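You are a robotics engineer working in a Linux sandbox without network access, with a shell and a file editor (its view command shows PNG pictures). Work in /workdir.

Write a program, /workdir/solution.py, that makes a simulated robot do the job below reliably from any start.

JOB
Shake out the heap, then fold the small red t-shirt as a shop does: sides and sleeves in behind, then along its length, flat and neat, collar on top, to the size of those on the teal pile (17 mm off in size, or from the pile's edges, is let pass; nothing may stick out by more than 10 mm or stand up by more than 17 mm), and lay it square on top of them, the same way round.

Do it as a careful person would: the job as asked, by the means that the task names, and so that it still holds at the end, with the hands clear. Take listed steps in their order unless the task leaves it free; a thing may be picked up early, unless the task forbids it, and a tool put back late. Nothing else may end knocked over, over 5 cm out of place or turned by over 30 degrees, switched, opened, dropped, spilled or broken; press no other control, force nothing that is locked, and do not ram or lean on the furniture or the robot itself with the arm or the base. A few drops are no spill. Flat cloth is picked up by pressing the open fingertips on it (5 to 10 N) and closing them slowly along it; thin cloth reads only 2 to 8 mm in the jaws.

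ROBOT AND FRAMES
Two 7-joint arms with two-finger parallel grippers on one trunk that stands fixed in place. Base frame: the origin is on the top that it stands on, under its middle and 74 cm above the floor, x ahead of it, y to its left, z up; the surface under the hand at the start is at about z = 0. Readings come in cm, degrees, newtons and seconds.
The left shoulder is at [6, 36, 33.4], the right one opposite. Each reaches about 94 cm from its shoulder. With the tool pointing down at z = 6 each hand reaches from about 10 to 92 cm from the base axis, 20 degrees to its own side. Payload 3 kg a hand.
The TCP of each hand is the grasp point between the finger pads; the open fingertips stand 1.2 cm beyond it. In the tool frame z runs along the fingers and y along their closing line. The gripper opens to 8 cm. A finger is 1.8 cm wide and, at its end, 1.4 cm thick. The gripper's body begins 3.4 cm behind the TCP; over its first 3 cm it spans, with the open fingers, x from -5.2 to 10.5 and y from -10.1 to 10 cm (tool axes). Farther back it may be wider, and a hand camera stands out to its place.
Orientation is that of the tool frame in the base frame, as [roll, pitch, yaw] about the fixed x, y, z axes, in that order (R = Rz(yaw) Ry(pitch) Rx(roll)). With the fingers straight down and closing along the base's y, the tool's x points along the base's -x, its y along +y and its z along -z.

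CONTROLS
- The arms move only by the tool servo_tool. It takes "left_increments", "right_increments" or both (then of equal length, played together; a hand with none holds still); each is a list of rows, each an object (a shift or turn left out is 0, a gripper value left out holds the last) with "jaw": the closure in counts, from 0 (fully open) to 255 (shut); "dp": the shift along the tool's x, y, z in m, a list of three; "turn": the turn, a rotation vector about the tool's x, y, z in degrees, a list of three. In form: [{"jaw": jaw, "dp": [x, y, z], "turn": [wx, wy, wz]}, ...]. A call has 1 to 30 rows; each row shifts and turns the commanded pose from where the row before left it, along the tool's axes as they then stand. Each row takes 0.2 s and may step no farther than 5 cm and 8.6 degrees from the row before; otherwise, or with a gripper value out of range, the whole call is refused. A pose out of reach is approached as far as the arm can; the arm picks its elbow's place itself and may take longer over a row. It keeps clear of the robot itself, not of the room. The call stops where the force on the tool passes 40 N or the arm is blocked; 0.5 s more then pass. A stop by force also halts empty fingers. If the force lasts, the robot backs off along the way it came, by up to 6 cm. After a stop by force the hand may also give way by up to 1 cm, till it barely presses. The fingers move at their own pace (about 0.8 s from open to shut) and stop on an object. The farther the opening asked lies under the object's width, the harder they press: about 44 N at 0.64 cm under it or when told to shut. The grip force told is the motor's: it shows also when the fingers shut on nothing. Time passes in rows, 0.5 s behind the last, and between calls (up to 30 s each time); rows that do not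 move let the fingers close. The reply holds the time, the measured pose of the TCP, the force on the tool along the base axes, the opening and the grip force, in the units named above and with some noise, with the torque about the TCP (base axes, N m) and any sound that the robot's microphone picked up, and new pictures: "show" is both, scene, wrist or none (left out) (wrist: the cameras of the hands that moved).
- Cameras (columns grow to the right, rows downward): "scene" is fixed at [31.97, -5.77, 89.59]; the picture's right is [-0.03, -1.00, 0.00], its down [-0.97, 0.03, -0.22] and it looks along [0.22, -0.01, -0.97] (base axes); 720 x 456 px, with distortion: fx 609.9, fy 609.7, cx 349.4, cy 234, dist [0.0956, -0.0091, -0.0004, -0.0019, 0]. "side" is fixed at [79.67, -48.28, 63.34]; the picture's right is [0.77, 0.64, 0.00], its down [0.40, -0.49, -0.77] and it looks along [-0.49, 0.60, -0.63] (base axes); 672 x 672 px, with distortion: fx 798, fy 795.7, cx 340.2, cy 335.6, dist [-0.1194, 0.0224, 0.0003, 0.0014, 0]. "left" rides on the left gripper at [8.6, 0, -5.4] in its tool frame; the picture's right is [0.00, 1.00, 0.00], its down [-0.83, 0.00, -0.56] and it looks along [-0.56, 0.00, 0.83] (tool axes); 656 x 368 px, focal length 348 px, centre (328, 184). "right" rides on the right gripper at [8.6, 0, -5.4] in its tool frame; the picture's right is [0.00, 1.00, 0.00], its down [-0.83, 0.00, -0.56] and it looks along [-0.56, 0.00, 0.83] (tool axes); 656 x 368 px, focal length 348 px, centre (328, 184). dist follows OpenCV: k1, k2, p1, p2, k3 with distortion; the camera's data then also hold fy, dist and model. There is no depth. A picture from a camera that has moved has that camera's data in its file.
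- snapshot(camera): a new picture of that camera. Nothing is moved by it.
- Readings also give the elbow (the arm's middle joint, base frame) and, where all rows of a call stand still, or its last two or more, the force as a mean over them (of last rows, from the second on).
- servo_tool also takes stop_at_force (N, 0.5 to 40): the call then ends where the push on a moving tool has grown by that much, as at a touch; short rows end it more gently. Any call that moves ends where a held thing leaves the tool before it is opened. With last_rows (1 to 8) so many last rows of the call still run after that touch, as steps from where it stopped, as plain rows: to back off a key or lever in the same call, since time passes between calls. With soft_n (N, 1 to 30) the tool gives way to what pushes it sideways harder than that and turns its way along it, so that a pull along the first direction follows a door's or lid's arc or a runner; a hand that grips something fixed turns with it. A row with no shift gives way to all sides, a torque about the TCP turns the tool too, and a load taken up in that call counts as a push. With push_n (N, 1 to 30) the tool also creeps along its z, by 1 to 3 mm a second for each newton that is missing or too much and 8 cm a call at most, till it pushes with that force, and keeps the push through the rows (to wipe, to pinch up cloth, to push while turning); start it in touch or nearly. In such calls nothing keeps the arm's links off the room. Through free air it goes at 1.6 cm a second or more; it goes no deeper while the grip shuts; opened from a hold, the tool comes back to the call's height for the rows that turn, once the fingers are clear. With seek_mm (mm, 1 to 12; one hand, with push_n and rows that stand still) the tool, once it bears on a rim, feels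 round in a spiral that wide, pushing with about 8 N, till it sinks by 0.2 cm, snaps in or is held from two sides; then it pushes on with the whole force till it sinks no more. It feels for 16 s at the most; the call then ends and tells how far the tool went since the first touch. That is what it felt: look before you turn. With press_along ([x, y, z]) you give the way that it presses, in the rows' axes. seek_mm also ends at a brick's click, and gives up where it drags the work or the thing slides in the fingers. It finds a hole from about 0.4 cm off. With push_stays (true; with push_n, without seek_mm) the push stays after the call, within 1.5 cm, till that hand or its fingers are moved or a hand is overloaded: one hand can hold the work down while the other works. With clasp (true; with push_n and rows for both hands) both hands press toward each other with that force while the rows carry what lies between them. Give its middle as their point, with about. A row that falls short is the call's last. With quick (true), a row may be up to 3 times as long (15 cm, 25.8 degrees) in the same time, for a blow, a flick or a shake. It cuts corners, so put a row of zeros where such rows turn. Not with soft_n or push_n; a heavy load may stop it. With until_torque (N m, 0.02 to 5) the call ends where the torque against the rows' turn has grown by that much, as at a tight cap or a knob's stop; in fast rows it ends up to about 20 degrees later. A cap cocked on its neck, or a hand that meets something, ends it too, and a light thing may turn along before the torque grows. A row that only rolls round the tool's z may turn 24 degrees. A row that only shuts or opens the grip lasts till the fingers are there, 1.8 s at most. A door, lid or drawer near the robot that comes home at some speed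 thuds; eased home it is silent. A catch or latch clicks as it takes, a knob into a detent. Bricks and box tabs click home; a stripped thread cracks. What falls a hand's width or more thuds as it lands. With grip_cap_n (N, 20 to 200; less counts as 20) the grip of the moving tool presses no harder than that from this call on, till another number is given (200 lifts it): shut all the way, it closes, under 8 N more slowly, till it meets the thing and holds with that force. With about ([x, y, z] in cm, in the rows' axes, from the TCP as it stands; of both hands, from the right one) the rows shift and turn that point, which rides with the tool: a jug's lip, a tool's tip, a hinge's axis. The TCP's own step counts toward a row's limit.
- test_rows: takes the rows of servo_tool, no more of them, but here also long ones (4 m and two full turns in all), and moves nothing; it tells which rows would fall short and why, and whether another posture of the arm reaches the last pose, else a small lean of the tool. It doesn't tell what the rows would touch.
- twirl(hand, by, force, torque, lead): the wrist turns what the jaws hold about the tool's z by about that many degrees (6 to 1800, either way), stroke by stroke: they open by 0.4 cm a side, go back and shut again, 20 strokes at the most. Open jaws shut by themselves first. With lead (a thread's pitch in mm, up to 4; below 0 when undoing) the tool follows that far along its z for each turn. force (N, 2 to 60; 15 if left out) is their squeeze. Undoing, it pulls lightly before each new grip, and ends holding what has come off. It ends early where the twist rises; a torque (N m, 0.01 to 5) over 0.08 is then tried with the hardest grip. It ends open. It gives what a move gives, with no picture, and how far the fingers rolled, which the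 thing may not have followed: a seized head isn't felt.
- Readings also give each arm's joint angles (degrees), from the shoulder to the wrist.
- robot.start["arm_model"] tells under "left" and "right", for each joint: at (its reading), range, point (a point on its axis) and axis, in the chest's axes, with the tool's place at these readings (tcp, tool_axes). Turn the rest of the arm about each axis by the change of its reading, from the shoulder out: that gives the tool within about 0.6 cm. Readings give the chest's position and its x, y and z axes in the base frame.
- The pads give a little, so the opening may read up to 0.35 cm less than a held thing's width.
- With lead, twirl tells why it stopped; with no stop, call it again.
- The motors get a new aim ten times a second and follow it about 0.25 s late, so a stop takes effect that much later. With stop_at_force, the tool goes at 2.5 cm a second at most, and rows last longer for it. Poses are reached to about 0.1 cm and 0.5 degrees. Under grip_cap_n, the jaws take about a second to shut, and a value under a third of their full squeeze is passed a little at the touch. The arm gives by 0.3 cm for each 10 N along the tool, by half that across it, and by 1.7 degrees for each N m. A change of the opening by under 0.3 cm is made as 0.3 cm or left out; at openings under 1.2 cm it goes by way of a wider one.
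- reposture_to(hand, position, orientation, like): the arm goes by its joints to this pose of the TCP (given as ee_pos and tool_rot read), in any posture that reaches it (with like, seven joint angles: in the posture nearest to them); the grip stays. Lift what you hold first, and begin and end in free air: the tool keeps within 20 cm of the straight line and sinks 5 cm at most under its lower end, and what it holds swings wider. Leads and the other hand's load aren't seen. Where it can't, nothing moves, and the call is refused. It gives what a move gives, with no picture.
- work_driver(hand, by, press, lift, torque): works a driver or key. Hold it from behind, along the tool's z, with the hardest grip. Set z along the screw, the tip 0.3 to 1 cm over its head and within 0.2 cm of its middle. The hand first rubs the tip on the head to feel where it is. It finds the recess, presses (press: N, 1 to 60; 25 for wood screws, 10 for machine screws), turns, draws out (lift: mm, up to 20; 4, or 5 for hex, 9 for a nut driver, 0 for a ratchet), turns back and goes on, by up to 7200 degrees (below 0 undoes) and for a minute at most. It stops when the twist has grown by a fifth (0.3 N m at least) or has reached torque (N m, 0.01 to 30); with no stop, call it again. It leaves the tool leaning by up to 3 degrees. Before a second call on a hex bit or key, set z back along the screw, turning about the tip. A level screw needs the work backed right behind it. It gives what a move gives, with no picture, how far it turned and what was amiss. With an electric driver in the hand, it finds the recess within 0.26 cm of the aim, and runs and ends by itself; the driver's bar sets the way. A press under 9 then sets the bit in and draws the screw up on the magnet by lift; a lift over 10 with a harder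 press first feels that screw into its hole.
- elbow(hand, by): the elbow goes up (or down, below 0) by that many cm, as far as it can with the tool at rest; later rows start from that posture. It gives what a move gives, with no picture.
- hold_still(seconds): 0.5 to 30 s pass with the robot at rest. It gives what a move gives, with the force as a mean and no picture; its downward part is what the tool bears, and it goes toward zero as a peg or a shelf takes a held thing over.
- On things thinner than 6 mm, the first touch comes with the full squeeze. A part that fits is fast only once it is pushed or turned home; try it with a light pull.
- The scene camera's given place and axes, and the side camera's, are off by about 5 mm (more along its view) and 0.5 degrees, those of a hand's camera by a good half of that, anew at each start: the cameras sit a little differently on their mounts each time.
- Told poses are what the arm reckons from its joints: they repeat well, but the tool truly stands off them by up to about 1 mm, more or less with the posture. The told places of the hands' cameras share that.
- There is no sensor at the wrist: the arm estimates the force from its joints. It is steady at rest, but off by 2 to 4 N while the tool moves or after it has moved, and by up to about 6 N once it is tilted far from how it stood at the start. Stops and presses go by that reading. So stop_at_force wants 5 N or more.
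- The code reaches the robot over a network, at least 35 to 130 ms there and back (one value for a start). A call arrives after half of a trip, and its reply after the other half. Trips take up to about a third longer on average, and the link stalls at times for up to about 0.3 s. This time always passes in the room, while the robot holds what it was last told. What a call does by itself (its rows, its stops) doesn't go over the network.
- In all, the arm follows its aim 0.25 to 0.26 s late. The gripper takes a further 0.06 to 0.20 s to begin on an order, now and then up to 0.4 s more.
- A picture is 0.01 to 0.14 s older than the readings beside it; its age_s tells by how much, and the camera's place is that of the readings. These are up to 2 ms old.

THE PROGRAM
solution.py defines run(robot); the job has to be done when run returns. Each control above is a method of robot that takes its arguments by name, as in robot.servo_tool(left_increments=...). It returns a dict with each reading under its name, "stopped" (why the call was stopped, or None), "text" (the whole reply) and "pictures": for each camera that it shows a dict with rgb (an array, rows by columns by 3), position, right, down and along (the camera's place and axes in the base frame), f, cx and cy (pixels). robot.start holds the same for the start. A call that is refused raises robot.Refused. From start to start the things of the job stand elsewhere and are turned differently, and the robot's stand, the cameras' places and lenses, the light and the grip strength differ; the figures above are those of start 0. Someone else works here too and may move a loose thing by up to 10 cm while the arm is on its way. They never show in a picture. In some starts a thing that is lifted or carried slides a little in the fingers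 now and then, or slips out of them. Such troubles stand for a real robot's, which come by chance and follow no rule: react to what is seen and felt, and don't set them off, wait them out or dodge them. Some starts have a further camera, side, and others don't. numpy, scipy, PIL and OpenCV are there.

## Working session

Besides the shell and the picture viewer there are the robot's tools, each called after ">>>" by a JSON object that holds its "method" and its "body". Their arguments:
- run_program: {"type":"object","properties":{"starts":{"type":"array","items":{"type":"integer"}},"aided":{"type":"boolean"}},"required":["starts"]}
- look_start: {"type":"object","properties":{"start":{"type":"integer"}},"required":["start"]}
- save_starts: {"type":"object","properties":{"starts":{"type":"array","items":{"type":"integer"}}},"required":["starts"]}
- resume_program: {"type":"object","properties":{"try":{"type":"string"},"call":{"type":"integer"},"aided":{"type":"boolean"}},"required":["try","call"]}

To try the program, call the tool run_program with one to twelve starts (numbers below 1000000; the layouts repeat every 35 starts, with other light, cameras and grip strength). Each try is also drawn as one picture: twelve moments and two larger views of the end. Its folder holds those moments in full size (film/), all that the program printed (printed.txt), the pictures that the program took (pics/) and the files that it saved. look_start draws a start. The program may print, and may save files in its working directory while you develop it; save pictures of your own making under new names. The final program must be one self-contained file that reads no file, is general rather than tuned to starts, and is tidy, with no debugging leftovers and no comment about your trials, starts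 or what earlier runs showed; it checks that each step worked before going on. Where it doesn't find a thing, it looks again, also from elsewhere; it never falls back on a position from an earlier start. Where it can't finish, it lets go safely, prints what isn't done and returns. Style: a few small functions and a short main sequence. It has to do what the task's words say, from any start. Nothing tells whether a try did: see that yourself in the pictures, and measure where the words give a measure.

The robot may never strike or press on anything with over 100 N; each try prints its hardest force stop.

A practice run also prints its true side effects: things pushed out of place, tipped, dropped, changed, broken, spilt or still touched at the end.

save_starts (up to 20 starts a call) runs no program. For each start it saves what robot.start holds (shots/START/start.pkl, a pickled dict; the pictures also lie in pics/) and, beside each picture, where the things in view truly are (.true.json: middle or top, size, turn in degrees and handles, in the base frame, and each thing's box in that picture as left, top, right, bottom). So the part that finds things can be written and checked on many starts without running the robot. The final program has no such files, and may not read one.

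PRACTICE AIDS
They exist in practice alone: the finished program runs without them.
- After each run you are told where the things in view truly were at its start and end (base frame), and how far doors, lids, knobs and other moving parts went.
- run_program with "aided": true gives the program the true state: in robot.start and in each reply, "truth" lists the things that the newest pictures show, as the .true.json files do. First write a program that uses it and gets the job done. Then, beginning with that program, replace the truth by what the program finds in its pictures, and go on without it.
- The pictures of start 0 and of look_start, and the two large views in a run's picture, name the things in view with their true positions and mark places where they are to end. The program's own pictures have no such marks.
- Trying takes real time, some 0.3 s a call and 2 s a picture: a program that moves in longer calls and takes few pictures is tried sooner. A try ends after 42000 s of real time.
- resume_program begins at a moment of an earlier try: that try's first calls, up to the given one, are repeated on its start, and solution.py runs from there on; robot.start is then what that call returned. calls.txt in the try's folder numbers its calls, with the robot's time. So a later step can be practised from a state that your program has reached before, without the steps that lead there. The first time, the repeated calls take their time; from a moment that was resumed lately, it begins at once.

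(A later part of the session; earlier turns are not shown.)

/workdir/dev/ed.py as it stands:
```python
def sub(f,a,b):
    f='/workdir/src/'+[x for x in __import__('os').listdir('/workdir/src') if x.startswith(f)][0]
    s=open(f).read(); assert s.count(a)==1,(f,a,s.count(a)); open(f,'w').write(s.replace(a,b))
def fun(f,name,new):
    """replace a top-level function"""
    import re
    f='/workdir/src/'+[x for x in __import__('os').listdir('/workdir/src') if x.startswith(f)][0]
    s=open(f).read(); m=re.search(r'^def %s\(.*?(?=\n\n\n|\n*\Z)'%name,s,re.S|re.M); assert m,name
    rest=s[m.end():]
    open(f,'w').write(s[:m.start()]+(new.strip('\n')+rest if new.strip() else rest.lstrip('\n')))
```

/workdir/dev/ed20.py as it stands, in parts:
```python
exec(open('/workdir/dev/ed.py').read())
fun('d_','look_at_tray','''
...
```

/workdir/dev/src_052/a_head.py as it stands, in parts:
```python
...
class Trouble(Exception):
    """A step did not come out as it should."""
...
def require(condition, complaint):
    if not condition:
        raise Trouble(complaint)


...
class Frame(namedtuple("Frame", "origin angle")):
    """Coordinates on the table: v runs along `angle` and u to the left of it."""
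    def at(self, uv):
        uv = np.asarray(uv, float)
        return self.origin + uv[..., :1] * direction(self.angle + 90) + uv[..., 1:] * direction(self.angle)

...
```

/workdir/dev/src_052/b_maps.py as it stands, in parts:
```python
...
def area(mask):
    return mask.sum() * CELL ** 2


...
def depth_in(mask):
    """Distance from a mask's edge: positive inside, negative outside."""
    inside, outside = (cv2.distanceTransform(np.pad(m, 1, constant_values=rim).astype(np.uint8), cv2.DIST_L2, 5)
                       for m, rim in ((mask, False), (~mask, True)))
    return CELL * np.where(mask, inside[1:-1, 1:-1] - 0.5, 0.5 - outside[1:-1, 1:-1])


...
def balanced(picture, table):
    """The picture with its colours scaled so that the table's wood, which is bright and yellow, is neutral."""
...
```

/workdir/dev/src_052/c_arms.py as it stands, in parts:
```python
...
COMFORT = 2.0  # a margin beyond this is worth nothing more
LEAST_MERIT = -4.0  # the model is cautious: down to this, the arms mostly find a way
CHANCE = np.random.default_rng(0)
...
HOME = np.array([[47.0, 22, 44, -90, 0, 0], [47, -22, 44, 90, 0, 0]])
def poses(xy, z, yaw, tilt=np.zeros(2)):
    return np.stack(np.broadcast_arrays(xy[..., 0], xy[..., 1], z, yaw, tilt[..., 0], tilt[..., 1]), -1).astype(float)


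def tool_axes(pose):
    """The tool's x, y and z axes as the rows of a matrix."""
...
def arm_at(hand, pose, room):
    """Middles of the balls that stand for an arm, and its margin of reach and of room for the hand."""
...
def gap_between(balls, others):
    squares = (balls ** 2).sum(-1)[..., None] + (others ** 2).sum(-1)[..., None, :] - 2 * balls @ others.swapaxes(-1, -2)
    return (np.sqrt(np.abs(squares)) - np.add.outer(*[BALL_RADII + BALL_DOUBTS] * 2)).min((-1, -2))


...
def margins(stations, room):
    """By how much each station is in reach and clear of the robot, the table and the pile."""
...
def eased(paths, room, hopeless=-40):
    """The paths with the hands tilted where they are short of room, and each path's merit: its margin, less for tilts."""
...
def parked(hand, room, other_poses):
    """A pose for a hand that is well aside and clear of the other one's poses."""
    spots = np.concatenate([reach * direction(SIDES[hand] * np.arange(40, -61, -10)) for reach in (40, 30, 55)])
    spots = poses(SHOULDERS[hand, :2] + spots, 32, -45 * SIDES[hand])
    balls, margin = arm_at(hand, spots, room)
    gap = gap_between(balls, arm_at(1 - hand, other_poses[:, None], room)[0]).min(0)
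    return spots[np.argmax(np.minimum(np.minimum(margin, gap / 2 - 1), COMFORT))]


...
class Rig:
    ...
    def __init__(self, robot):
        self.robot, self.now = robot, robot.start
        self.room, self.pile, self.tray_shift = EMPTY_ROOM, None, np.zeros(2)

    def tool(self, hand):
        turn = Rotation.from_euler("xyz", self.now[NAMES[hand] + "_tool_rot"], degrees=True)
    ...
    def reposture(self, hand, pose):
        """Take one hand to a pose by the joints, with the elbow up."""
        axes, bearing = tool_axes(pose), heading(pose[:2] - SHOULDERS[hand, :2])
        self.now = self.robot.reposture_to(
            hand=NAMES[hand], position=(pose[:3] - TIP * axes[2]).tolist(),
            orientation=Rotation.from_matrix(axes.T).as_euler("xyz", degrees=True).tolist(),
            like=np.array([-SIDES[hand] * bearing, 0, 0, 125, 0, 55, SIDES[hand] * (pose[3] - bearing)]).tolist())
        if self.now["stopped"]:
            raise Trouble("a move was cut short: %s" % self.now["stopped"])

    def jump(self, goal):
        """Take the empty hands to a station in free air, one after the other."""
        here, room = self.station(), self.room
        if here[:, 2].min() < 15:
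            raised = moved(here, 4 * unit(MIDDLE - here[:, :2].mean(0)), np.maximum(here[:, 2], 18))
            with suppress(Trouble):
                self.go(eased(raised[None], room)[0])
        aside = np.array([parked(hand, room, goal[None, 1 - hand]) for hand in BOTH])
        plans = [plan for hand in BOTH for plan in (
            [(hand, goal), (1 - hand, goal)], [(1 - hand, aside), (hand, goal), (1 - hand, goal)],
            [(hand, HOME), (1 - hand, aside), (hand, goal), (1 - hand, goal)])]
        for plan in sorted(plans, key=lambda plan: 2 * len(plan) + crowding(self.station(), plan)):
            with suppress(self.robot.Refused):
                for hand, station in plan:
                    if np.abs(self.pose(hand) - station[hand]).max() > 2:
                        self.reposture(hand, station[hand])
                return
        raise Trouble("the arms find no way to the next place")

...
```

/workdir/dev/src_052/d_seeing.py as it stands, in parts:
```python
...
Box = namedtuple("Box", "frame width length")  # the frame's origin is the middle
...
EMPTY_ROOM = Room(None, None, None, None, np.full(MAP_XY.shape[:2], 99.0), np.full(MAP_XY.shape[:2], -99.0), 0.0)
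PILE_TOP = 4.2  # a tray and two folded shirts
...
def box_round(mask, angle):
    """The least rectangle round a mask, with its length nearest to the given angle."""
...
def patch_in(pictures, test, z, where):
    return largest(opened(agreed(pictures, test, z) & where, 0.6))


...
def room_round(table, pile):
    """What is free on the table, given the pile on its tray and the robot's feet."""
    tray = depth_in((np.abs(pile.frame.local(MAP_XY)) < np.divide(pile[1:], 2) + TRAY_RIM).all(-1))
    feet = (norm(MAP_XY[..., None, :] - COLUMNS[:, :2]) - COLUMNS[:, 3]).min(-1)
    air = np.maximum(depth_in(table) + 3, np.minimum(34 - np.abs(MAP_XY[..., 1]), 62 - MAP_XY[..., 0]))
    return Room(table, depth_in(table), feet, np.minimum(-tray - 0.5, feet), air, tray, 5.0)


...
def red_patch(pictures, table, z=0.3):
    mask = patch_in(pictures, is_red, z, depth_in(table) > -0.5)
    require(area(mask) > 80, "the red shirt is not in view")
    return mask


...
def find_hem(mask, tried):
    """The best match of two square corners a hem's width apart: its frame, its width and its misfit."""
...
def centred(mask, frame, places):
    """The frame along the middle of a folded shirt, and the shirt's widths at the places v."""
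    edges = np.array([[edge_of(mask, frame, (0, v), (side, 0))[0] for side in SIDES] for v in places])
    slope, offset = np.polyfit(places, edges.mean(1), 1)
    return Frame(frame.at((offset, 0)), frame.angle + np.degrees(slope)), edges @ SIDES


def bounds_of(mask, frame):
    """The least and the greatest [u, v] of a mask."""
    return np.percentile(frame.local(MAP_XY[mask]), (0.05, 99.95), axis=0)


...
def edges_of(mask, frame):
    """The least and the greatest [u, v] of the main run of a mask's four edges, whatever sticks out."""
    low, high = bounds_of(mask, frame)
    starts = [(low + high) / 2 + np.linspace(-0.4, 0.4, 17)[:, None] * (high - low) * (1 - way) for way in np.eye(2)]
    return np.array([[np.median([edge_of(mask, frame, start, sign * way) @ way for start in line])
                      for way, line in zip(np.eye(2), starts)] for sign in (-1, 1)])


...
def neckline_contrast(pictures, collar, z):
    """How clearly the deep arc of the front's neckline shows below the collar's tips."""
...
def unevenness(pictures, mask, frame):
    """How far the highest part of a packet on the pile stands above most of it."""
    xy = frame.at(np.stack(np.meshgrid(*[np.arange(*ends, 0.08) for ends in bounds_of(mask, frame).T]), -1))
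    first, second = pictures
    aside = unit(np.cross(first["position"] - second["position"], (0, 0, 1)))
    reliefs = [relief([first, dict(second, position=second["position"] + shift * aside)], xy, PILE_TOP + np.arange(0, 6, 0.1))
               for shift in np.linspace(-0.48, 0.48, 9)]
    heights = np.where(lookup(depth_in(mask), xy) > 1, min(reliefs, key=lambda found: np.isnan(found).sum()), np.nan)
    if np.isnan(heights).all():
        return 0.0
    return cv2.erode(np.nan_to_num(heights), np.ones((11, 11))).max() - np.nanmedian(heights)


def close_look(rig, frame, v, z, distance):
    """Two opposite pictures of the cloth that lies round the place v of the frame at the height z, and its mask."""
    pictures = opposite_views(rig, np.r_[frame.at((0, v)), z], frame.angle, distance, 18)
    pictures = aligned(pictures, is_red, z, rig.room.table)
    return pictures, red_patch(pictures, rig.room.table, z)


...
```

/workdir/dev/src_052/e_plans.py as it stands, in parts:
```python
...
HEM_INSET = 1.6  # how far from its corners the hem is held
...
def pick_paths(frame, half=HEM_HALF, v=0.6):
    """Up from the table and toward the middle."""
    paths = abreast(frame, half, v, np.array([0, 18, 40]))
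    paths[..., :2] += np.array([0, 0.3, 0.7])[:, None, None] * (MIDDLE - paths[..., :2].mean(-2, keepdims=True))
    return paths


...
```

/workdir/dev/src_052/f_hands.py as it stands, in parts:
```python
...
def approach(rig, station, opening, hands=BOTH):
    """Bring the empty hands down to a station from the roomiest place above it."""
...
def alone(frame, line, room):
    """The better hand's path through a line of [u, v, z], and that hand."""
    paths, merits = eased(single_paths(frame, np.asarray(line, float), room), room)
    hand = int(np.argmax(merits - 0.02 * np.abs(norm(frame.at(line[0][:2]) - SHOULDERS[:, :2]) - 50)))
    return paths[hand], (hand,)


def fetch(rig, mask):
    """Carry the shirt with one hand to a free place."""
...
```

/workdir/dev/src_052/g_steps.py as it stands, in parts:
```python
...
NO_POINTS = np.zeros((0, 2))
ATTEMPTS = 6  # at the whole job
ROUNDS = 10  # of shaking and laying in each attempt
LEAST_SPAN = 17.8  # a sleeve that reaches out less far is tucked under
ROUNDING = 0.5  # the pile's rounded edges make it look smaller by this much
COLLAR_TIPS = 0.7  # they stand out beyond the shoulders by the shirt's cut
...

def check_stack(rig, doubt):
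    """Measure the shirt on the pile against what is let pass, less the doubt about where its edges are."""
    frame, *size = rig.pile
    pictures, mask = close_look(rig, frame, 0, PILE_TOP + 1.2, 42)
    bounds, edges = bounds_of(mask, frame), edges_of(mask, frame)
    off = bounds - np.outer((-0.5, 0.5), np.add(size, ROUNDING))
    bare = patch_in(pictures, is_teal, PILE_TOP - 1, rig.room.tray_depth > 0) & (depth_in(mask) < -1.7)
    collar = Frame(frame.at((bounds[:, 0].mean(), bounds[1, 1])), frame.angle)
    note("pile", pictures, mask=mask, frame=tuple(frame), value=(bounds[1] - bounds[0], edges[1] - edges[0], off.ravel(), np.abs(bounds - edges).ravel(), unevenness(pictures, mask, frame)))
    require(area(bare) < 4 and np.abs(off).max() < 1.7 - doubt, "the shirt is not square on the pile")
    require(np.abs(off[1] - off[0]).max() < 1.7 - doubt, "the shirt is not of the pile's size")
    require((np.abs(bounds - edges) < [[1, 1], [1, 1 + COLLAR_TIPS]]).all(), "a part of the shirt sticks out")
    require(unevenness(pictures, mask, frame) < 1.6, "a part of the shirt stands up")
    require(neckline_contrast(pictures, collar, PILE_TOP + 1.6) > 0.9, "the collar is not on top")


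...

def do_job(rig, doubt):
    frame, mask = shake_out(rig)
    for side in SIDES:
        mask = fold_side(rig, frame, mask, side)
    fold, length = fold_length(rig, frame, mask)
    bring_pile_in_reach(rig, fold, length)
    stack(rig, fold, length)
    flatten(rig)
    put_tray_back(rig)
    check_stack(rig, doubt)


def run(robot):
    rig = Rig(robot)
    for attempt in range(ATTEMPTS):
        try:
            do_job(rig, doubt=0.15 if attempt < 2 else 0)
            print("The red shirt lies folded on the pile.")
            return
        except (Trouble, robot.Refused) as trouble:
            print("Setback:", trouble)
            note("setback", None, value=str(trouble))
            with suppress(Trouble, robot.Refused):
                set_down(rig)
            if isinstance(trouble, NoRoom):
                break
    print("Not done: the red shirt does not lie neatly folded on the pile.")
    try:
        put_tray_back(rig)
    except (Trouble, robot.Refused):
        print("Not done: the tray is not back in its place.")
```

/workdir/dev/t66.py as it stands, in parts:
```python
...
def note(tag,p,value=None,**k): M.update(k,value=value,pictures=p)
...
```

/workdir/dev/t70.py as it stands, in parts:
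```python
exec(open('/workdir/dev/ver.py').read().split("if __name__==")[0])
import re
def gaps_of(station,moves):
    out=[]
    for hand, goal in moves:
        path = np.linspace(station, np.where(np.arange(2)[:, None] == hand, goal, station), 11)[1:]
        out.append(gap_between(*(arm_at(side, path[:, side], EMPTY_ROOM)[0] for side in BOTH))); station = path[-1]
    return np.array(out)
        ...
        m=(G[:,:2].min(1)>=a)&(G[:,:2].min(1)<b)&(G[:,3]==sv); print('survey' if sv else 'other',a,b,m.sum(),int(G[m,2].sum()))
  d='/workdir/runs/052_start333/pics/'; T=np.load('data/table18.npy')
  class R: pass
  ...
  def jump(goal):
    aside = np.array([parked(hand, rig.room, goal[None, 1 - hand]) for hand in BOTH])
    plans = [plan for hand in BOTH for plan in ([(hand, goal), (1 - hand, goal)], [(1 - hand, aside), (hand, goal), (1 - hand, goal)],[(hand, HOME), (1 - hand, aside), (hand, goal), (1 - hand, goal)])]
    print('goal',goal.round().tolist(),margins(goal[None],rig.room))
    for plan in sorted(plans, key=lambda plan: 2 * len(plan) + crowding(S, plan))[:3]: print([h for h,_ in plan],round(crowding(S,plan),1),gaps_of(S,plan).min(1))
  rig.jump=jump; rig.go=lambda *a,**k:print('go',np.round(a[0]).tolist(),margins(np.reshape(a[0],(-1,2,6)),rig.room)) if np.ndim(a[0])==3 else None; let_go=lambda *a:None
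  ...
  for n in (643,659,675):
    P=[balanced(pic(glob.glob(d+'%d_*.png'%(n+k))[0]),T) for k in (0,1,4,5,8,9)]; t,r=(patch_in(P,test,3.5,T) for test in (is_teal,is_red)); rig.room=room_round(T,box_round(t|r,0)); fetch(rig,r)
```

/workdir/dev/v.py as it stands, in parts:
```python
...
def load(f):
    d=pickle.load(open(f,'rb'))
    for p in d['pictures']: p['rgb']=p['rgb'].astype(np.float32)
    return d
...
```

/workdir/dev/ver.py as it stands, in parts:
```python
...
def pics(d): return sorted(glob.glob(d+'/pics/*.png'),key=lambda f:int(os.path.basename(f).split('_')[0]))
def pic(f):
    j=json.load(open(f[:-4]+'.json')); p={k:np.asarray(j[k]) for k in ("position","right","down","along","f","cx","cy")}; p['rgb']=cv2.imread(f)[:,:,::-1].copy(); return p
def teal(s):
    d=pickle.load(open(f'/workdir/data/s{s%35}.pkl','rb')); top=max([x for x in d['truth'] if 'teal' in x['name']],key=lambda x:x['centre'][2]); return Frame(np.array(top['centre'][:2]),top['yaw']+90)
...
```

```bash
cd /workdir && cat > dev/ed21.py <<'E'
exec(open('/workdir/dev/ed.py').read())
sub('d_','np.ones((11, 11))).max() - np.nanmedian(heights)','np.ones((19, 19))).max() - np.nanmedian(heights)  # specks are false matches')
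fun('g_','check_stack','''
def check_stack(rig, strict):
    """Measure the shirt on the pile against what is let pass; if strict, with a margin for errors of measurement."""
    (frame, *size), (most_off, most_turn) = rig.pile, (1.55, 5.5) if strict else (1.7, 8)
    pictures, mask = close_look(rig, frame, 0, PILE_TOP + 1.2, 42)
    bounds, (own, _) = bounds_of(mask, frame), centred(mask, frame, np.arange(-8, 7))
    off = bounds - np.outer((-0.5, 0.5), np.add(size, ROUNDING))
    bare = patch_in(pictures, is_teal, PILE_TOP - 1, rig.room.tray_depth > 0) & (depth_in(mask) < -1.7)
    square = area(bare) < 4 and np.abs(off).max() < most_off and abs(own.angle - frame.angle) < most_turn
    out = np.abs(bounds_of(mask, own) - edges_of(mask, own))
    collar = Frame(frame.at((bounds[:, 0].mean(), bounds[1, 1])), frame.angle)
    note("pile", pictures, mask=mask, frame=tuple(frame), value=(off.ravel(), out.ravel(), own.angle - frame.angle, unevenness(pictures, mask, frame), neckline_contrast(pictures, collar, PILE_TOP + 1.6)))
    require(square, "the shirt is not square on the pile")
    require(np.abs(off[1] - off[0]).max() < most_off, "the shirt is not of the pile's size")
    require((out < [[1, 1], [1, 1 + COLLAR_TIPS]]).all(), "a part of the shirt sticks out")
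    require(unevenness(pictures, mask, frame) < 1.5, "a part of the shirt stands up")
    require(neckline_contrast(pictures, collar, PILE_TOP + 1.6) > 0.9, "the collar is not on top")
''')
sub('g_','def do_job(rig, doubt):','def do_job(rig, strict):')
sub('g_','    check_stack(rig, doubt)\n','    check_stack(rig, strict)\n')
sub('g_','''    for attempt in range(ATTEMPTS):
        try:
            do_job(rig, doubt=0.15 if attempt < 2 else 0)''','''    for attempt in range(ATTEMPTS):
        try:
            do_job(rig, strict=attempt < 2)''')
sub('g_','if isinstance(trouble, NoRoom):','if isinstance(trouble, NoRoom) or rig.now["clock"] > PATIENCE:')
sub('g_','ATTEMPTS = 6  # at the whole job\n','ATTEMPTS = 12  # at the whole job\nPATIENCE = 3600  # seconds after which no further attempt is begun\n')
sub('c_','''    return spots[np.argmax(np.minimum(np.minimum(margin, gap / 2 - 1), COMFORT))]''','''    return spots[np.argmax(np.minimum(np.minimum(margin, gap / 2 - 1), COMFORT) + 0.02 * np.minimum(gap, WIDE_GAP))]''')
sub('c_','LEAST_MERIT = -4.0','WIDE_GAP = 12.0  # the same for the gap between a working and an idle arm\nLEAST_MERIT = -4.0')
fun('c_','crowding','''
def arm_gaps(path):
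    return gap_between(*(arm_at(hand, path[..., hand, :], EMPTY_ROOM)[0] for hand in BOTH))


def crowding(station, moves, berth):
    """How much the arms crowd each other if, from a station on, one hand after the other goes to its place in another."""
    gaps = []
    for hand, goal in moves:
        path = np.linspace(station, np.where(np.arange(2)[:, None] == hand, goal, station), 11)[1:]
        gaps.append(arm_gaps(path))
        station = path[-1]
    return np.maximum(berth - np.array(gaps), 0).sum()
''')
sub('c_','crowding(self.station(), plan)','crowding(self.station(), plan, self.berth)')
sub('c_','''EMPTY_ROOM, None, np.zeros(2)
''','''EMPTY_ROOM, None, np.zeros(2)
        self.berth = 6  # that the empty arms give each other; wider once they have met
''')
sub('c_','''        if self.now["stopped"]:
            raise Trouble(''','''        if self.now["stopped"]:
            self.berth += 4
            raise Trouble(''')
sub('f_','''    hand = int(np.argmax(merits - 0.02''','''    merits += 0.15 * np.minimum(arm_gaps(paths).min(1), WIDE_GAP)
    hand = int(np.argmax(merits - 0.02''')
E
python dev/ed21.py && cat > dev/t71.py <<'E'
exec(open('/workdir/dev/t70.py').read().rsplit("if __name__==",1)[0])
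d='/workdir/runs/052_start333/pics/'; T=np.load('data/table18.npy')
class R: pass
rig=R(); S=poses(np.array([[42, 20], [42, -20]]), 47, 0, np.array([-45, 0]))
def jump(goal):
    aside = np.array([parked(hand, rig.room, goal[None, 1 - hand]) for hand in BOTH])
    plans = [plan for hand in BOTH for plan in ([(hand, goal), (1 - hand, goal)], [(1 - hand, aside), (hand, goal), (1 - hand, goal)],[(hand, HOME), (1 - hand, aside), (hand, goal), (1 - hand, goal)])]
    print('goal',goal.round().tolist(),margins(goal[None],rig.room),'aside',aside[:,:2].ravel())
    for b in (4,6,10): print('  berth',b,*['%s %.0f %s;'%([h for h,_ in plan],crowding(S,plan,b),gaps_of(S,plan).min(1).round()) for plan in sorted(plans, key=lambda plan: 2 * len(plan) + crowding(S, plan,b))[:4]])
rig.jump=jump; rig.go=lambda *a,**k:None; let_go=lambda *a:None
def pinch(rig,station,opening,toward,clear=1,hands=BOTH):
    start=station.copy(); start[hands,:3]-=clear*tool_axes(start)[hands,2]; print('hands',hands); approach(rig,start,opening,hands); return True
for n in (643,755):
    P=[balanced(pic(glob.glob(d+'%d_*.png'%(n+k))[0]),T) for k in (0,1,4,5,8,9)]; t,r=(patch_in(P,test,3.5,T) for test in (is_teal,is_red))
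    if n==643: rig.room=room_round(T,box_round(t|r,0)); fetch(rig,r); continue
    rig.room=room_round(T,box_round(t,0)); mask=red_patch(P,T); hem,w,mf=find_hem(mask,NO_POINTS); print(area(r),hem,w,mf)
    paths,picks=eased(pick_paths(hem,w/2-HEM_INSET),rig.room); print(picks)
    for way in BOTH: pinch(rig,paths[way,0],3.2,None)
E
python dev/t71.py; cat > dev/t72.py <<'E'
exec(open('/workdir/dev/t66.py').read().rsplit("if __name__==",1)[0])
END={319:(25.8,16.5,167),327:(50.8,39.4,107),342:(40.5,48.4,106),344:(46.3,42.9,108),345:(57.6,14,95),340:(55.8,34.7,86),348:(56.9,18.8,71),331:(32.2,16.5,130),334:(55.9,0,72),377:(40.6,50.4,108)}
END.update({int(k):eval(v) for k,v in (x.split('=') for x in sys.argv[2:])})
C=[(d,pics(d)[-2:]) for r in sys.argv[1].split(',') for d in sorted(glob.glob(f'/workdir/runs/{r}_start*')) if 'Not done' not in open(d+'/printed.txt').read()]
if '052' in sys.argv[1]: C+=[(d,[d+'/pics/%d_left.png'%k for k in (n,n+2)]) for d,n in (('runs/052_start333',278),('runs/052_start333',636),('runs/051_start349',321),('runs/051_start346',280))]
for d,F in C:
    s=int(d.split('start')[1]); T=np.load(f'data/table{s%35}.npy'); V=[balanced(pic(f),T) for f in F]; opposite_views=lambda *a:V; t=END.get(s)
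    rig.pile=Box(Frame(np.array(t[:2]),t[2]+90) if t else teal(s),18.4,22.4); rig.room=room_round(T,rig.pile)
    try: check_stack(rig,True); e='ok'
    except Trouble as x: e=x
    v=M['value']; print(s,'off',v[0],'out',v[1],'turn %.1f up %.1f neck %.1f'%v[2:],e,flush=True)
E
python dev/t72.py 049,051,052
```

```text
hands (0,)
goal [[33.0, 15.0, 23.0, -51.0, 4.0, 9.0], [37.0, -62.0, 27.0, 45.0, 0.0, 0.0]] [2.1] aside [ 43.6  22.3  36.6 -61.7]
  berth 4 [0, 1] 0 [18. 23.]; [1, 0] 0 [23. 30.]; [1, 0, 1] 0 [23. 30. 30.]; [0, 1, 0] 0 [19. 29. 30.];
  berth 6 [0, 1] 0 [18. 23.]; [1, 0] 0 [23. 30.]; [1, 0, 1] 0 [23. 30. 30.]; [0, 1, 0] 0 [19. 29. 30.];
  berth 10 [0, 1] 0 [18. 23.]; [1, 0] 0 [23. 30.]; [1, 0, 1] 0 [23. 30. 30.]; [0, 1, 0] 0 [19. 29. 30.];
614.6000000000001 Frame(origin=array([ 32.7, -15.4]), angle=np.float64(-73.65617267641929)) 28.525587717175263 1.3296621450305206
[-3.6 -0.9]
hands (0, 1)
goal [[54.0, -11.0, 16.0, -164.0, -23.0, -7.0], [22.0, -21.0, 16.0, 16.0, -40.0, -12.0]] [5.] aside [ 43.6  22.3  36.6 -61.7]
  berth 4 [1, 0] 0 [19.  5.]; [1, 0, 1] 0 [23. 30.  5.]; [0, 1, 0] 0 [19. 21.  5.]; [0, 1, 0, 1] 0 [19. 27. 30.  5.];
  berth 6 [1, 0] 1 [19.  5.]; [1, 0, 1] 1 [23. 30.  5.]; [0, 1, 0] 1 [19. 21.  5.]; [0, 1, 0, 1] 1 [19. 27. 30.  5.];
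  berth 10 [1, 0] 7 [19.  5.]; [1, 0, 1] 9 [23. 30.  5.]; [0, 1, 0, 1] 9 [19. 27. 30.  5.]; [0, 1, 0] 13 [19. 21.  5.];
hands (0, 1)
goal [[22.0, -21.0, 16.0, 16.0, 0.0, 0.0], [54.0, -11.0, 16.0, 196.0, 0.0, 0.0]] [-0.6] aside [ 43.6  22.3  40.6 -16. ]
  berth 4 [0, 1] 12 [2. 3.]; [0, 1, 0] 28 [19. 17. -3.]; [1, 0, 1, 0] 28 [19. 24. 17. -3.]; [0, 1, 0, 1] 33 [19. 21. -4.  3.];
  berth 6 [0, 1] 37 [2. 3.]; [0, 1, 0] 42 [19. 17. -3.]; [1, 0, 1, 0] 42 [19. 24. 17. -3.]; [0, 1, 0, 1] 66 [19. 21. -4.  3.];
  berth 10 [0, 1, 0] 76 [19. 17. -3.]; [1, 0, 1, 0] 76 [19. 24. 17. -3.]; [0, 1] 99 [2. 3.]; [1, 0] 107 [15. -7.];
315 off [ 0.1 -0.3 -0.5 -0.9] out [0.1 0.2 0.  0.5] turn 0.3 up 0.4 neck 2.0 ok
316 off [-0.6  0.2 -0.1 -0.1] out [0.2 0.1 0.4 0.8] turn 0.7 up 0.5 neck 1.8 ok
317 off [ 0.2 -0.5  0.3 -1. ] out [0.5 0.1 0.3 0.6] turn -2.3 up 0.4 neck 2.0 ok
318 off [1.2 0.3 1.  0.8] out [0.3 0.3 0.3 1. ] turn 1.0 up 0.7 neck 1.8 ok
319 off [ 0.4 -0.5  0.4 -0.2] out [0.1 0.3 0.2 1. ] turn -3.6 up 0.5 neck 2.0 ok
320 off [-0.5  0.2 -0.9 -0.5] out [0.1 0.1 0.2 1. ] turn 0.6 up 0.7 neck 1.9 ok
321 off [0.1 0.2 0.  0.5] out [0.2 0.3 0.2 0.8] turn -0.5 up 0.4 neck 2.1 ok
322 off [ 0.6 -0.4  1.4 -0.4] out [0.4 0.1 0.3 0.9] turn 4.4 up 0.3 neck 2.1 ok
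323 off [-0.2  0.  -0.8 -0.1] out [0.2 0.1 0.1 0.6] turn 0.7 up 0.5 neck 2.1 ok
324 off [-0.4 -0.6 -0.9 -0.6] out [0.1 0.4 0.3 0.9] turn -2.3 up 0.4 neck 1.9 ok
325 off [ 0.6 -0.6  0.3 -0.2] out [0.2 0.1 0.7 1.4] turn 4.8 up 0.4 neck 0.8 the collar is not on top
326 off [ 0.3 -0.6 -0.1 -0.1] out [0.1 0.1 0.  0.8] turn 5.4 up 0.7 neck 2.0 ok
327 off [ 0.8 -0.2  1.1  0.1] out [0.4 0.3 0.3 0.5] turn 3.7 up 0.7 neck 1.7 ok
339 off [ 0.2 -0.1 -0.1 -0.4] out [0.3 0.2 0.1 0.8] turn -1.2 up 0.6 neck 1.7 ok
340 off [-0.8  0.3 -0.3 -0.2] out [0.2 0.1 0.1 0.4] turn -5.0 up 0.4 neck 1.2 ok
341 off [-1.  -0.1 -1.3 -0.6] out [0.1 0.2 0.2 0.6] turn -2.8 up 0.6 neck 2.1 ok
342 off [-2.6  0.2 -2.6  0.6] out [0.1 0.1 0.5 0.7] turn 1.8 up 0.6 neck 1.2 the shirt is not square on the pile
343 off [-0.5 -1.1  0.7 -0.4] out [0.3 0.3 0.2 1. ] turn -4.2 up 0.5 neck 1.8 ok
344 off [ 0.7 -0.9  0.2 -1.3] out [0.7 0.3 0.6 0.7] turn 3.4 up 0.8 neck 2.0 ok
345 off [-0.5  0.8 -0.4 -0.1] out [0.5 0.3 1.  0.9] turn 0.4 up 0.9 neck 1.9 ok
346 off [ 0.2 -0.3 -0.4 -1.3] out [0.1 0.3 0.4 0.8] turn -3.6 up 0.8 neck 1.9 ok
347 off [ 0.4  0.1  0.2 -0.7] out [0.3 0.1 0.2 0.7] turn 0.1 up 0.4 neck 2.0 ok
348 off [-0.5 -0.   0.1 -0.6] out [0.7 0.3 0.3 0.8] turn 0.7 up 0.7 neck 2.0 ok
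349 off [ 0.4 -0.1  0.7 -0. ] out [0.4 0.3 0.2 1.3] turn -2.1 up 0.6 neck 2.2 ok
329 off [-0.4 -0.2  0.4 -0.7] out [0.3 0.3 0.1 0.9] turn 1.9 up 0.4 neck 2.0 ok
330 off [-0.3  0.4  0.   0.1] out [0.2 0.1 0.4 0.5] turn 0.7 up 0.7 neck 1.9 ok
331 off [ 0.1 -0.2  0.2 -0.7] out [0.4 0.1 0.4 0.9] turn 4.1 up 0.3 neck 2.1 ok
332 off [-0.4 -0.6 -0.1 -0.6] out [0.3 0.1 0.1 0.7] turn -1.9 up 0.8 neck 1.8 ok
334 off [ 0.2 -0.1 -0.6 -0.4] out [0.1 0.2 0.1 0.7] turn 0.8 up 0.5 neck 2.0 ok
335 off [-0.4 -0.6 -0.1 -1.2] out [0.3 0.1 0.  0.7] turn 7.6 up 0.7 neck 2.0 the shirt is not square on the pile
336 off [-0.4  0.5 -0.5 -0.1] out [0.1 0.1 0.4 0.7] turn -2.3 up 0.6 neck 2.0 ok
337 off [-0.3  0.  -0.4 -0.9] out [0.1 0.1 0.  1.3] turn -5.3 up 0.6 neck 2.0 ok
338 off [ 0.1 -0.8 -0.1 -1.3] out [0.4 0.3 0.5 1. ] turn -2.5 up 0.4 neck 1.9 ok
377 off [-0.3  0.  -0.7 -0.7] out [0.4 0.2 0.4 0.5] turn -1.6 up 0.6 neck 1.9 ok
333 off [ 0.2 -0.2  0.5  0.2] out [0.2 0.6 0.1 1.2] turn -5.9 up 0.9 neck 1.9 the shirt is not square on the pile
333 off [0.7 0.9 0.7 0.9] out [0.1 0.4 0.1 1.1] turn 0.7 up 0.4 neck 1.5 ok
349 off [ 0.7 -0.4  0.2 -0.7] out [0.4 0.2 0.3 1.3] turn -4.2 up 1.0 neck 2.1 okTraceback (most recent call last):
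  File "/workdir/dev/t72.py", line 7, in <module>
    s=int(d.split('start')[1]); T=np.load(f'data/table{s%35}.npy'); V=[balanced(pic(f),T) for f in F]; opposite_views=lambda *a:V; t=END.get(s)
                                                                                ~~~^^^
  File "<string>", line 6, in pic
FileNotFoundError: [Errno 2] No such file or directory: 'runs/051_start346/pics/282_left.json'
```

```bash
cd /workdir && ls && ls dev | tail -50 && cmp solution.py dev/final_052.py && echo same && cat dev/final.sh && wc -l src/*
```

```text
data
dev
pics
runs
shots
solution.py
src
start0
viz
t26.py
t27.py
t28.py
t29.py
t3.py
t30.py
t31.py
t32.py
t4.py
t40.py
t41.py
t42.py
t43.py
t44.py
t45.py
t46.py
t47.py
t48.py
t49.py
t5.py
t50.py
t51.py
t52.py
t53.py
t54.py
t55.py
t56.py
t57.py
t58.py
t59.py
t6.py
t60.py
t61.py
t62.py
t63.py
t64.py
t65.py
t66.py
t67.py
t68.py
t69.py
t7.py
t70.py
t71.py
t72.py
t8.py
t9.py
v.py
ver.py
w.py
same
cd /workdir; cat src/[a-z]_*.py | grep -v -E '^\s*(note|probe|[a-z]+_hook)\(' > /tmp/final.py
python - <<'G'
import ast
s=open('/tmp/final.py').read()
for a in ('pictures, mask = close_look(rig, frame, 21','pictures, mask = close_look(rig, frame, crease','pictures, mask = close_look(rig, frame, 23'):
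    assert a in s; s=s.replace(a,a.replace('pictures','_'))
open('/workdir/solution.py','w').write(s); exec(s,{})
T=ast.parse(s); loads={n.id for n in ast.walk(T) if isinstance(n,ast.Name) and isinstance(n.ctx,ast.Load)}|{n.attr for n in ast.walk(T) if isinstance(n,ast.Attribute)}
for n in ast.walk(T):
    if isinstance(n,ast.FunctionDef):
        if n.name not in loads|{'run','__init__'}: print('unused def',n.name)
        l={m.id for m in ast.walk(n) if isinstance(m,ast.Name) and isinstance(m.ctx,ast.Load)}
        u=({m.id for m in ast.walk(n) if isinstance(m,ast.Name)}|{a.arg for a in n.args.args})-l-{'_'}
        if u: print(n.name,'unused',u)
for n in T.body:
    if isinstance(n,ast.Assign):
        u={m.id for m in ast.walk(n) if isinstance(m,ast.Name)}-loads
        if u: print('unused global',u)
print(len(s.splitlines()),'lines; longest',max(map(len,s.splitlines())), sum(len(l)>130 for l in s.splitlines()))
G
   79 src/a_head.py
  127 src/b_maps.py
  371 src/c_arms.py
  284 src/d_seeing.py
  214 src/e_plans.py
  165 src/f_hands.py
  293 src/g_steps.py
 1533 total
```

```bash
cd /workdir && diff -r dev/src_052 src
```

```text
diff -r dev/src_052/c_arms.py src/c_arms.py
28a29
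> WIDE_GAP = 12.0  # the same for the gap between a working and an idle arm
196c197
<     return spots[np.argmax(np.minimum(np.minimum(margin, gap / 2 - 1), COMFORT))]
---
>     return spots[np.argmax(np.minimum(np.minimum(margin, gap / 2 - 1), COMFORT) + 0.02 * np.minimum(gap, WIDE_GAP))]
215c216,220
< def crowding(station, moves):
---
> def arm_gaps(path):
>     return gap_between(*(arm_at(hand, path[..., hand, :], EMPTY_ROOM)[0] for hand in BOTH))
> 
> 
> def crowding(station, moves, berth):
220c225
<         gaps.append(gap_between(*(arm_at(side, path[:, side], EMPTY_ROOM)[0] for side in BOTH)))
---
>         gaps.append(arm_gaps(path))
222c227
<     return np.maximum(4 - np.array(gaps), 0).sum()
---
>     return np.maximum(berth - np.array(gaps), 0).sum()
240a246
>         self.berth = 6  # that the empty arms give each other; wider once they have met
321a328
>             self.berth += 4
335c342
<         for plan in sorted(plans, key=lambda plan: 2 * len(plan) + crowding(self.station(), plan)):
---
>         for plan in sorted(plans, key=lambda plan: 2 * len(plan) + crowding(self.station(), plan, self.berth)):
diff -r dev/src_052/d_seeing.py src/d_seeing.py
250c250
<     return cv2.erode(np.nan_to_num(heights), np.ones((11, 11))).max() - np.nanmedian(heights)
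---
>     return cv2.erode(np.nan_to_num(heights), np.ones((19, 19))).max() - np.nanmedian(heights)  # specks are false matches
diff -r dev/src_052/f_hands.py src/f_hands.py
117a118
>     merits += 0.15 * np.minimum(arm_gaps(paths).min(1), WIDE_GAP)
diff -r dev/src_052/g_steps.py src/g_steps.py
7c7,8
< ATTEMPTS = 6  # at the whole job
---
> ATTEMPTS = 12  # at the whole job
> PATIENCE = 3600  # seconds after which no further attempt is begun
222,224c223,225
< def check_stack(rig, doubt):
<     """Measure the shirt on the pile against what is let pass, less the doubt about where its edges are."""
<     frame, *size = rig.pile
---
> def check_stack(rig, strict):
>     """Measure the shirt on the pile against what is let pass; if strict, with a margin for errors of measurement."""
>     (frame, *size), (most_off, most_turn) = rig.pile, (1.55, 5.5) if strict else (1.7, 8)
226c227
<     bounds, edges = bounds_of(mask, frame), edges_of(mask, frame)
---
>     bounds, (own, _) = bounds_of(mask, frame), centred(mask, frame, np.arange(-8, 7))
228a230,231
>     square = area(bare) < 4 and np.abs(off).max() < most_off and abs(own.angle - frame.angle) < most_turn
>     out = np.abs(bounds_of(mask, own) - edges_of(mask, own))
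230,234c233,237
<     note("pile", pictures, mask=mask, frame=tuple(frame), value=(bounds[1] - bounds[0], edges[1] - edges[0], off.ravel(), np.abs(bounds - edges).ravel(), unevenness(pictures, mask, frame)))
<     require(area(bare) < 4 and np.abs(off).max() < 1.7 - doubt, "the shirt is not square on the pile")
<     require(np.abs(off[1] - off[0]).max() < 1.7 - doubt, "the shirt is not of the pile's size")
<     require((np.abs(bounds - edges) < [[1, 1], [1, 1 + COLLAR_TIPS]]).all(), "a part of the shirt sticks out")
<     require(unevenness(pictures, mask, frame) < 1.6, "a part of the shirt stands up")
---
>     note("pile", pictures, mask=mask, frame=tuple(frame), value=(off.ravel(), out.ravel(), own.angle - frame.angle, unevenness(pictures, mask, frame), neckline_contrast(pictures, collar, PILE_TOP + 1.6)))
>     require(square, "the shirt is not square on the pile")
>     require(np.abs(off[1] - off[0]).max() < most_off, "the shirt is not of the pile's size")
>     require((out < [[1, 1], [1, 1 + COLLAR_TIPS]]).all(), "a part of the shirt sticks out")
>     require(unevenness(pictures, mask, frame) < 1.5, "a part of the shirt stands up")
260c263
< def do_job(rig, doubt):
---
> def do_job(rig, strict):
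269c272
<     check_stack(rig, doubt)
---
>     check_stack(rig, strict)
276c279
<             do_job(rig, doubt=0.15 if attempt < 2 else 0)
---
>             do_job(rig, strict=attempt < 2)
284c287
<             if isinstance(trouble, NoRoom):
---
>             if isinstance(trouble, NoRoom) or rig.now["clock"] > PATIENCE:
```

```bash
cd /workdir && cmp solution.py dev/final_052.py && echo same; cat src/a_head.py src/b_maps.py
```

```text
same
"""Shake out a red t-shirt, fold it as a shop does and lay it on the teal pile.

Lengths are in cm and angles in degrees, in the robot's base frame. The shirt's own
coordinates are u (across, from the middle) and v (from the hem toward the collar).
"""
from collections import namedtuple
from contextlib import suppress
from functools import reduce
from itertools import product

import cv2
import numpy as np
from scipy.optimize import minimize
from scipy.spatial.transform import Rotation

LEFT, RIGHT = BOTH = (0, 1)
NAMES = ("left", "right")
SIDES = np.array([1, -1])


class Trouble(Exception):
    """A step did not come out as it should."""


class NoRoom(Trouble):
    """Trying again would not help."""


def require(condition, complaint):
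    if not condition:
        raise Trouble(complaint)


# ---------------------------------------------------------------- plane geometry

def norm(v):
    return np.linalg.norm(v, axis=-1)


def unit(v):
    v = np.asarray(v, float)
    return v / np.maximum(norm(v), 1e-9)[..., None]


def heading(v):
    return np.degrees(np.arctan2(v[..., 1], v[..., 0]))


def direction(angle):
    return np.stack([np.cos(np.radians(angle)), np.sin(np.radians(angle))], -1)


def wrap(angle, middle=0, period=360):
    return (angle - middle + period / 2) % period - period / 2 + middle


class Frame(namedtuple("Frame", "origin angle")):
    """Coordinates on the table: v runs along `angle` and u to the left of it."""

    def at(self, uv):
        uv = np.asarray(uv, float)
        return self.origin + uv[..., :1] * direction(self.angle + 90) + uv[..., 1:] * direction(self.angle)

    def local(self, xy):
        return (xy - self.origin) @ direction(np.array([self.angle + 90, self.angle])).T


def frames_of(grid):
    """Many frames at once, from rows of [x, y, angle]."""
    return Frame(grid[:, None, :2], grid[:, None, 2])


def trace(corners, step=1.0):
    """Evenly spaced points along a polyline."""
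    corners = np.asarray(corners, float)
    run = np.r_[0, np.cumsum(norm(np.diff(corners, axis=0)))]
    at = np.linspace(0, run[-1], max(int(round(run[-1] / step)), 1) + 1)
    return np.stack([np.interp(at, run, column) for column in corners.T], -1)


# ---------------------------------------------------------------- pictures as maps of the table

CELL = 0.2
MAP_ORIGIN = np.array([-6.0, -76.0])
MAP_XY = (MAP_ORIGIN + CELL * np.stack(np.mgrid[:530, :760], -1)).astype(np.float32)
FINGER_ROW = 272  # below this row a hand camera sees its own fingers


def sample(picture, xy, z):
    """Colours that a hand camera saw at the points xy of height z, and whether it saw them."""
    ray = np.concatenate([xy, np.full(xy.shape[:-1] + (1,), z)], -1) - picture["position"]
    depth = np.maximum(ray @ picture["along"], 1e-3)
    column = picture["f"] * (ray @ picture["right"]) / depth + picture["cx"]
    row = picture["f"] * (ray @ picture["down"]) / depth + picture["cy"]
    seen = (column > 1) & (column < picture["rgb"].shape[1] - 2) & (row > 1) & (row < FINGER_ROW)
    colours = cv2.remap(picture["rgb"].astype(np.float32), column.astype(np.float32), row.astype(np.float32),
                        cv2.INTER_LINEAR, borderMode=cv2.BORDER_REPLICATE)
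    return colours + 1e-3, seen


def lookup(layer, xy):
    """A map's values at the points xy."""
    index = np.clip(np.rint((xy - MAP_ORIGIN) / CELL).astype(int), 0, np.array(layer.shape) - 1)
    return layer[index[..., 0], index[..., 1]]


def area(mask):
    return mask.sum() * CELL ** 2


def opened(mask, size):
    disc = cv2.getStructuringElement(cv2.MORPH_ELLIPSE, (int(size / CELL) | 1,) * 2)
    return cv2.morphologyEx(mask.astype(np.uint8), cv2.MORPH_OPEN, disc) > 0


def depth_in(mask):
    """Distance from a mask's edge: positive inside, negative outside."""
    inside, outside = (cv2.distanceTransform(np.pad(m, 1, constant_values=rim).astype(np.uint8), cv2.DIST_L2, 5)
                       for m, rim in ((mask, False), (~mask, True)))
    return CELL * np.where(mask, inside[1:-1, 1:-1] - 0.5, 0.5 - outside[1:-1, 1:-1])


def largest(mask, convex=False):
    """The largest patch of a mask, with its holes filled."""
    contours, _ = cv2.findContours(mask.astype(np.uint8), cv2.RETR_EXTERNAL, cv2.CHAIN_APPROX_NONE)
    patch = np.zeros(mask.shape, np.uint8)
    if contours:
        contour = max(contours, key=cv2.contourArea)
        cv2.fillPoly(patch, [cv2.convexHull(contour) if convex else contour], 1)
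    return patch > 0


def tints(colours):
    """Log ratios red to green and green to blue, which shadows hardly change."""
    return np.log(colours[..., 0] / colours[..., 1]), np.log(colours[..., 1] / colours[..., 2])


def balanced(picture, table):
    """The picture with its colours scaled so that the table's wood, which is bright and yellow, is neutral."""
    colours, seen = sample(picture, MAP_XY[::3, ::3], 0)
    wood = colours[seen & table[::3, ::3]]
    require(len(wood) > 50, "the table is not in view")
    wood = wood[wood[:, 1] >= 0.7 * np.percentile(wood[:, 1], 93)]
    wood = wood[tints(wood)[1] >= np.percentile(tints(wood)[1], 45)]
    return dict(picture, rgb=(picture["rgb"] + np.float32(4)) / np.median(wood, axis=0))


def is_red(colours):
    redness, yellowness = tints(colours)
    return redness - 0.5 * yellowness > 0.24


def is_teal(colours):
    return tints(colours)[0] < -0.42


def is_tray(colours):
    """The tray and the shirts on it are less yellow than the wood."""
    return (tints(colours)[1] < -0.09) | is_teal(colours) | is_red(colours)


def agreed(pictures, test, z, xy=MAP_XY):
    """Where the test holds at height z in every picture that shows the place."""
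    passed, shown = np.ones(xy.shape[:2], bool), np.zeros(xy.shape[:2], bool)
    for picture in pictures:
        colours, seen = sample(picture, xy, z)
        passed &= test(colours) | ~seen
        shown |= seen
    return passed & shown


def best_span(places, weights):
    """The interval of places, to the nearest half cm, whose weights have the greatest sum."""
    sums = np.r_[0, np.cumsum(np.bincount(np.rint(2 * (places - places.min())).astype(int), weights))]
    end = np.argmax(sums - np.minimum.accumulate(sums))
    return places.min() - 0.25 + np.array([np.argmin(sums[:end + 1]), end]) / 2


def best_rectangle(votes):
    """Mask of the rectangle that gathers the most votes."""
    xy, weights = MAP_XY[::4, ::4].reshape(-1, 2), votes[::4, ::4].ravel()
    found = []
    for angle in np.arange(0.5, 90):
        frame = Frame(np.zeros(2), angle)
        uv, spans = frame.local(xy), np.zeros((2, 2))
        within = weights > -np.inf
        for axis in (0, 1) * 3:
            spans[axis] = best_span(uv[:, axis], np.where(within, weights, 0) + 0.5 * (not spans.any()))
            within = (uv[:, axis] > spans[axis, 0]) & (uv[:, axis] < spans[axis, 1])
        found.append((weights[((uv > spans[:, 0]) & (uv < spans[:, 1])).all(1)].sum(), frame, spans))
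    _, frame, spans = max(found, key=lambda entry: entry[0])
    uv = frame.local(MAP_XY)
    return ((uv > spans[:, 0]) & (uv < spans[:, 1])).all(-1)


def find_table(pictures):
    """The table's top: the rectangle that is most like the wood right in front of the robot."""
    votes, shown = np.zeros(MAP_XY.shape[:2]), np.zeros(MAP_XY.shape[:2])
    for picture in pictures:
        colours, seen = sample(balanced(picture, norm(MAP_XY - (34, 0)) < 33), MAP_XY, 0)
        red, green, blue = np.moveaxis(cv2.blur(colours, (5, 5)), -1, 0)
        woodiness = 1.35 * np.minimum(1.06 * red, green) - blue
        vote = np.clip(8 * (woodiness / np.percentile(woodiness[seen], 96) - 0.66), -1, 1)
        votes += seen * np.where((red > 1.4 * green) | (green > 1.4 * red), -0.1, vote)
        shown += seen
    return best_rectangle(np.where(shown > 0, votes / np.maximum(shown, 1), -0.05))
```

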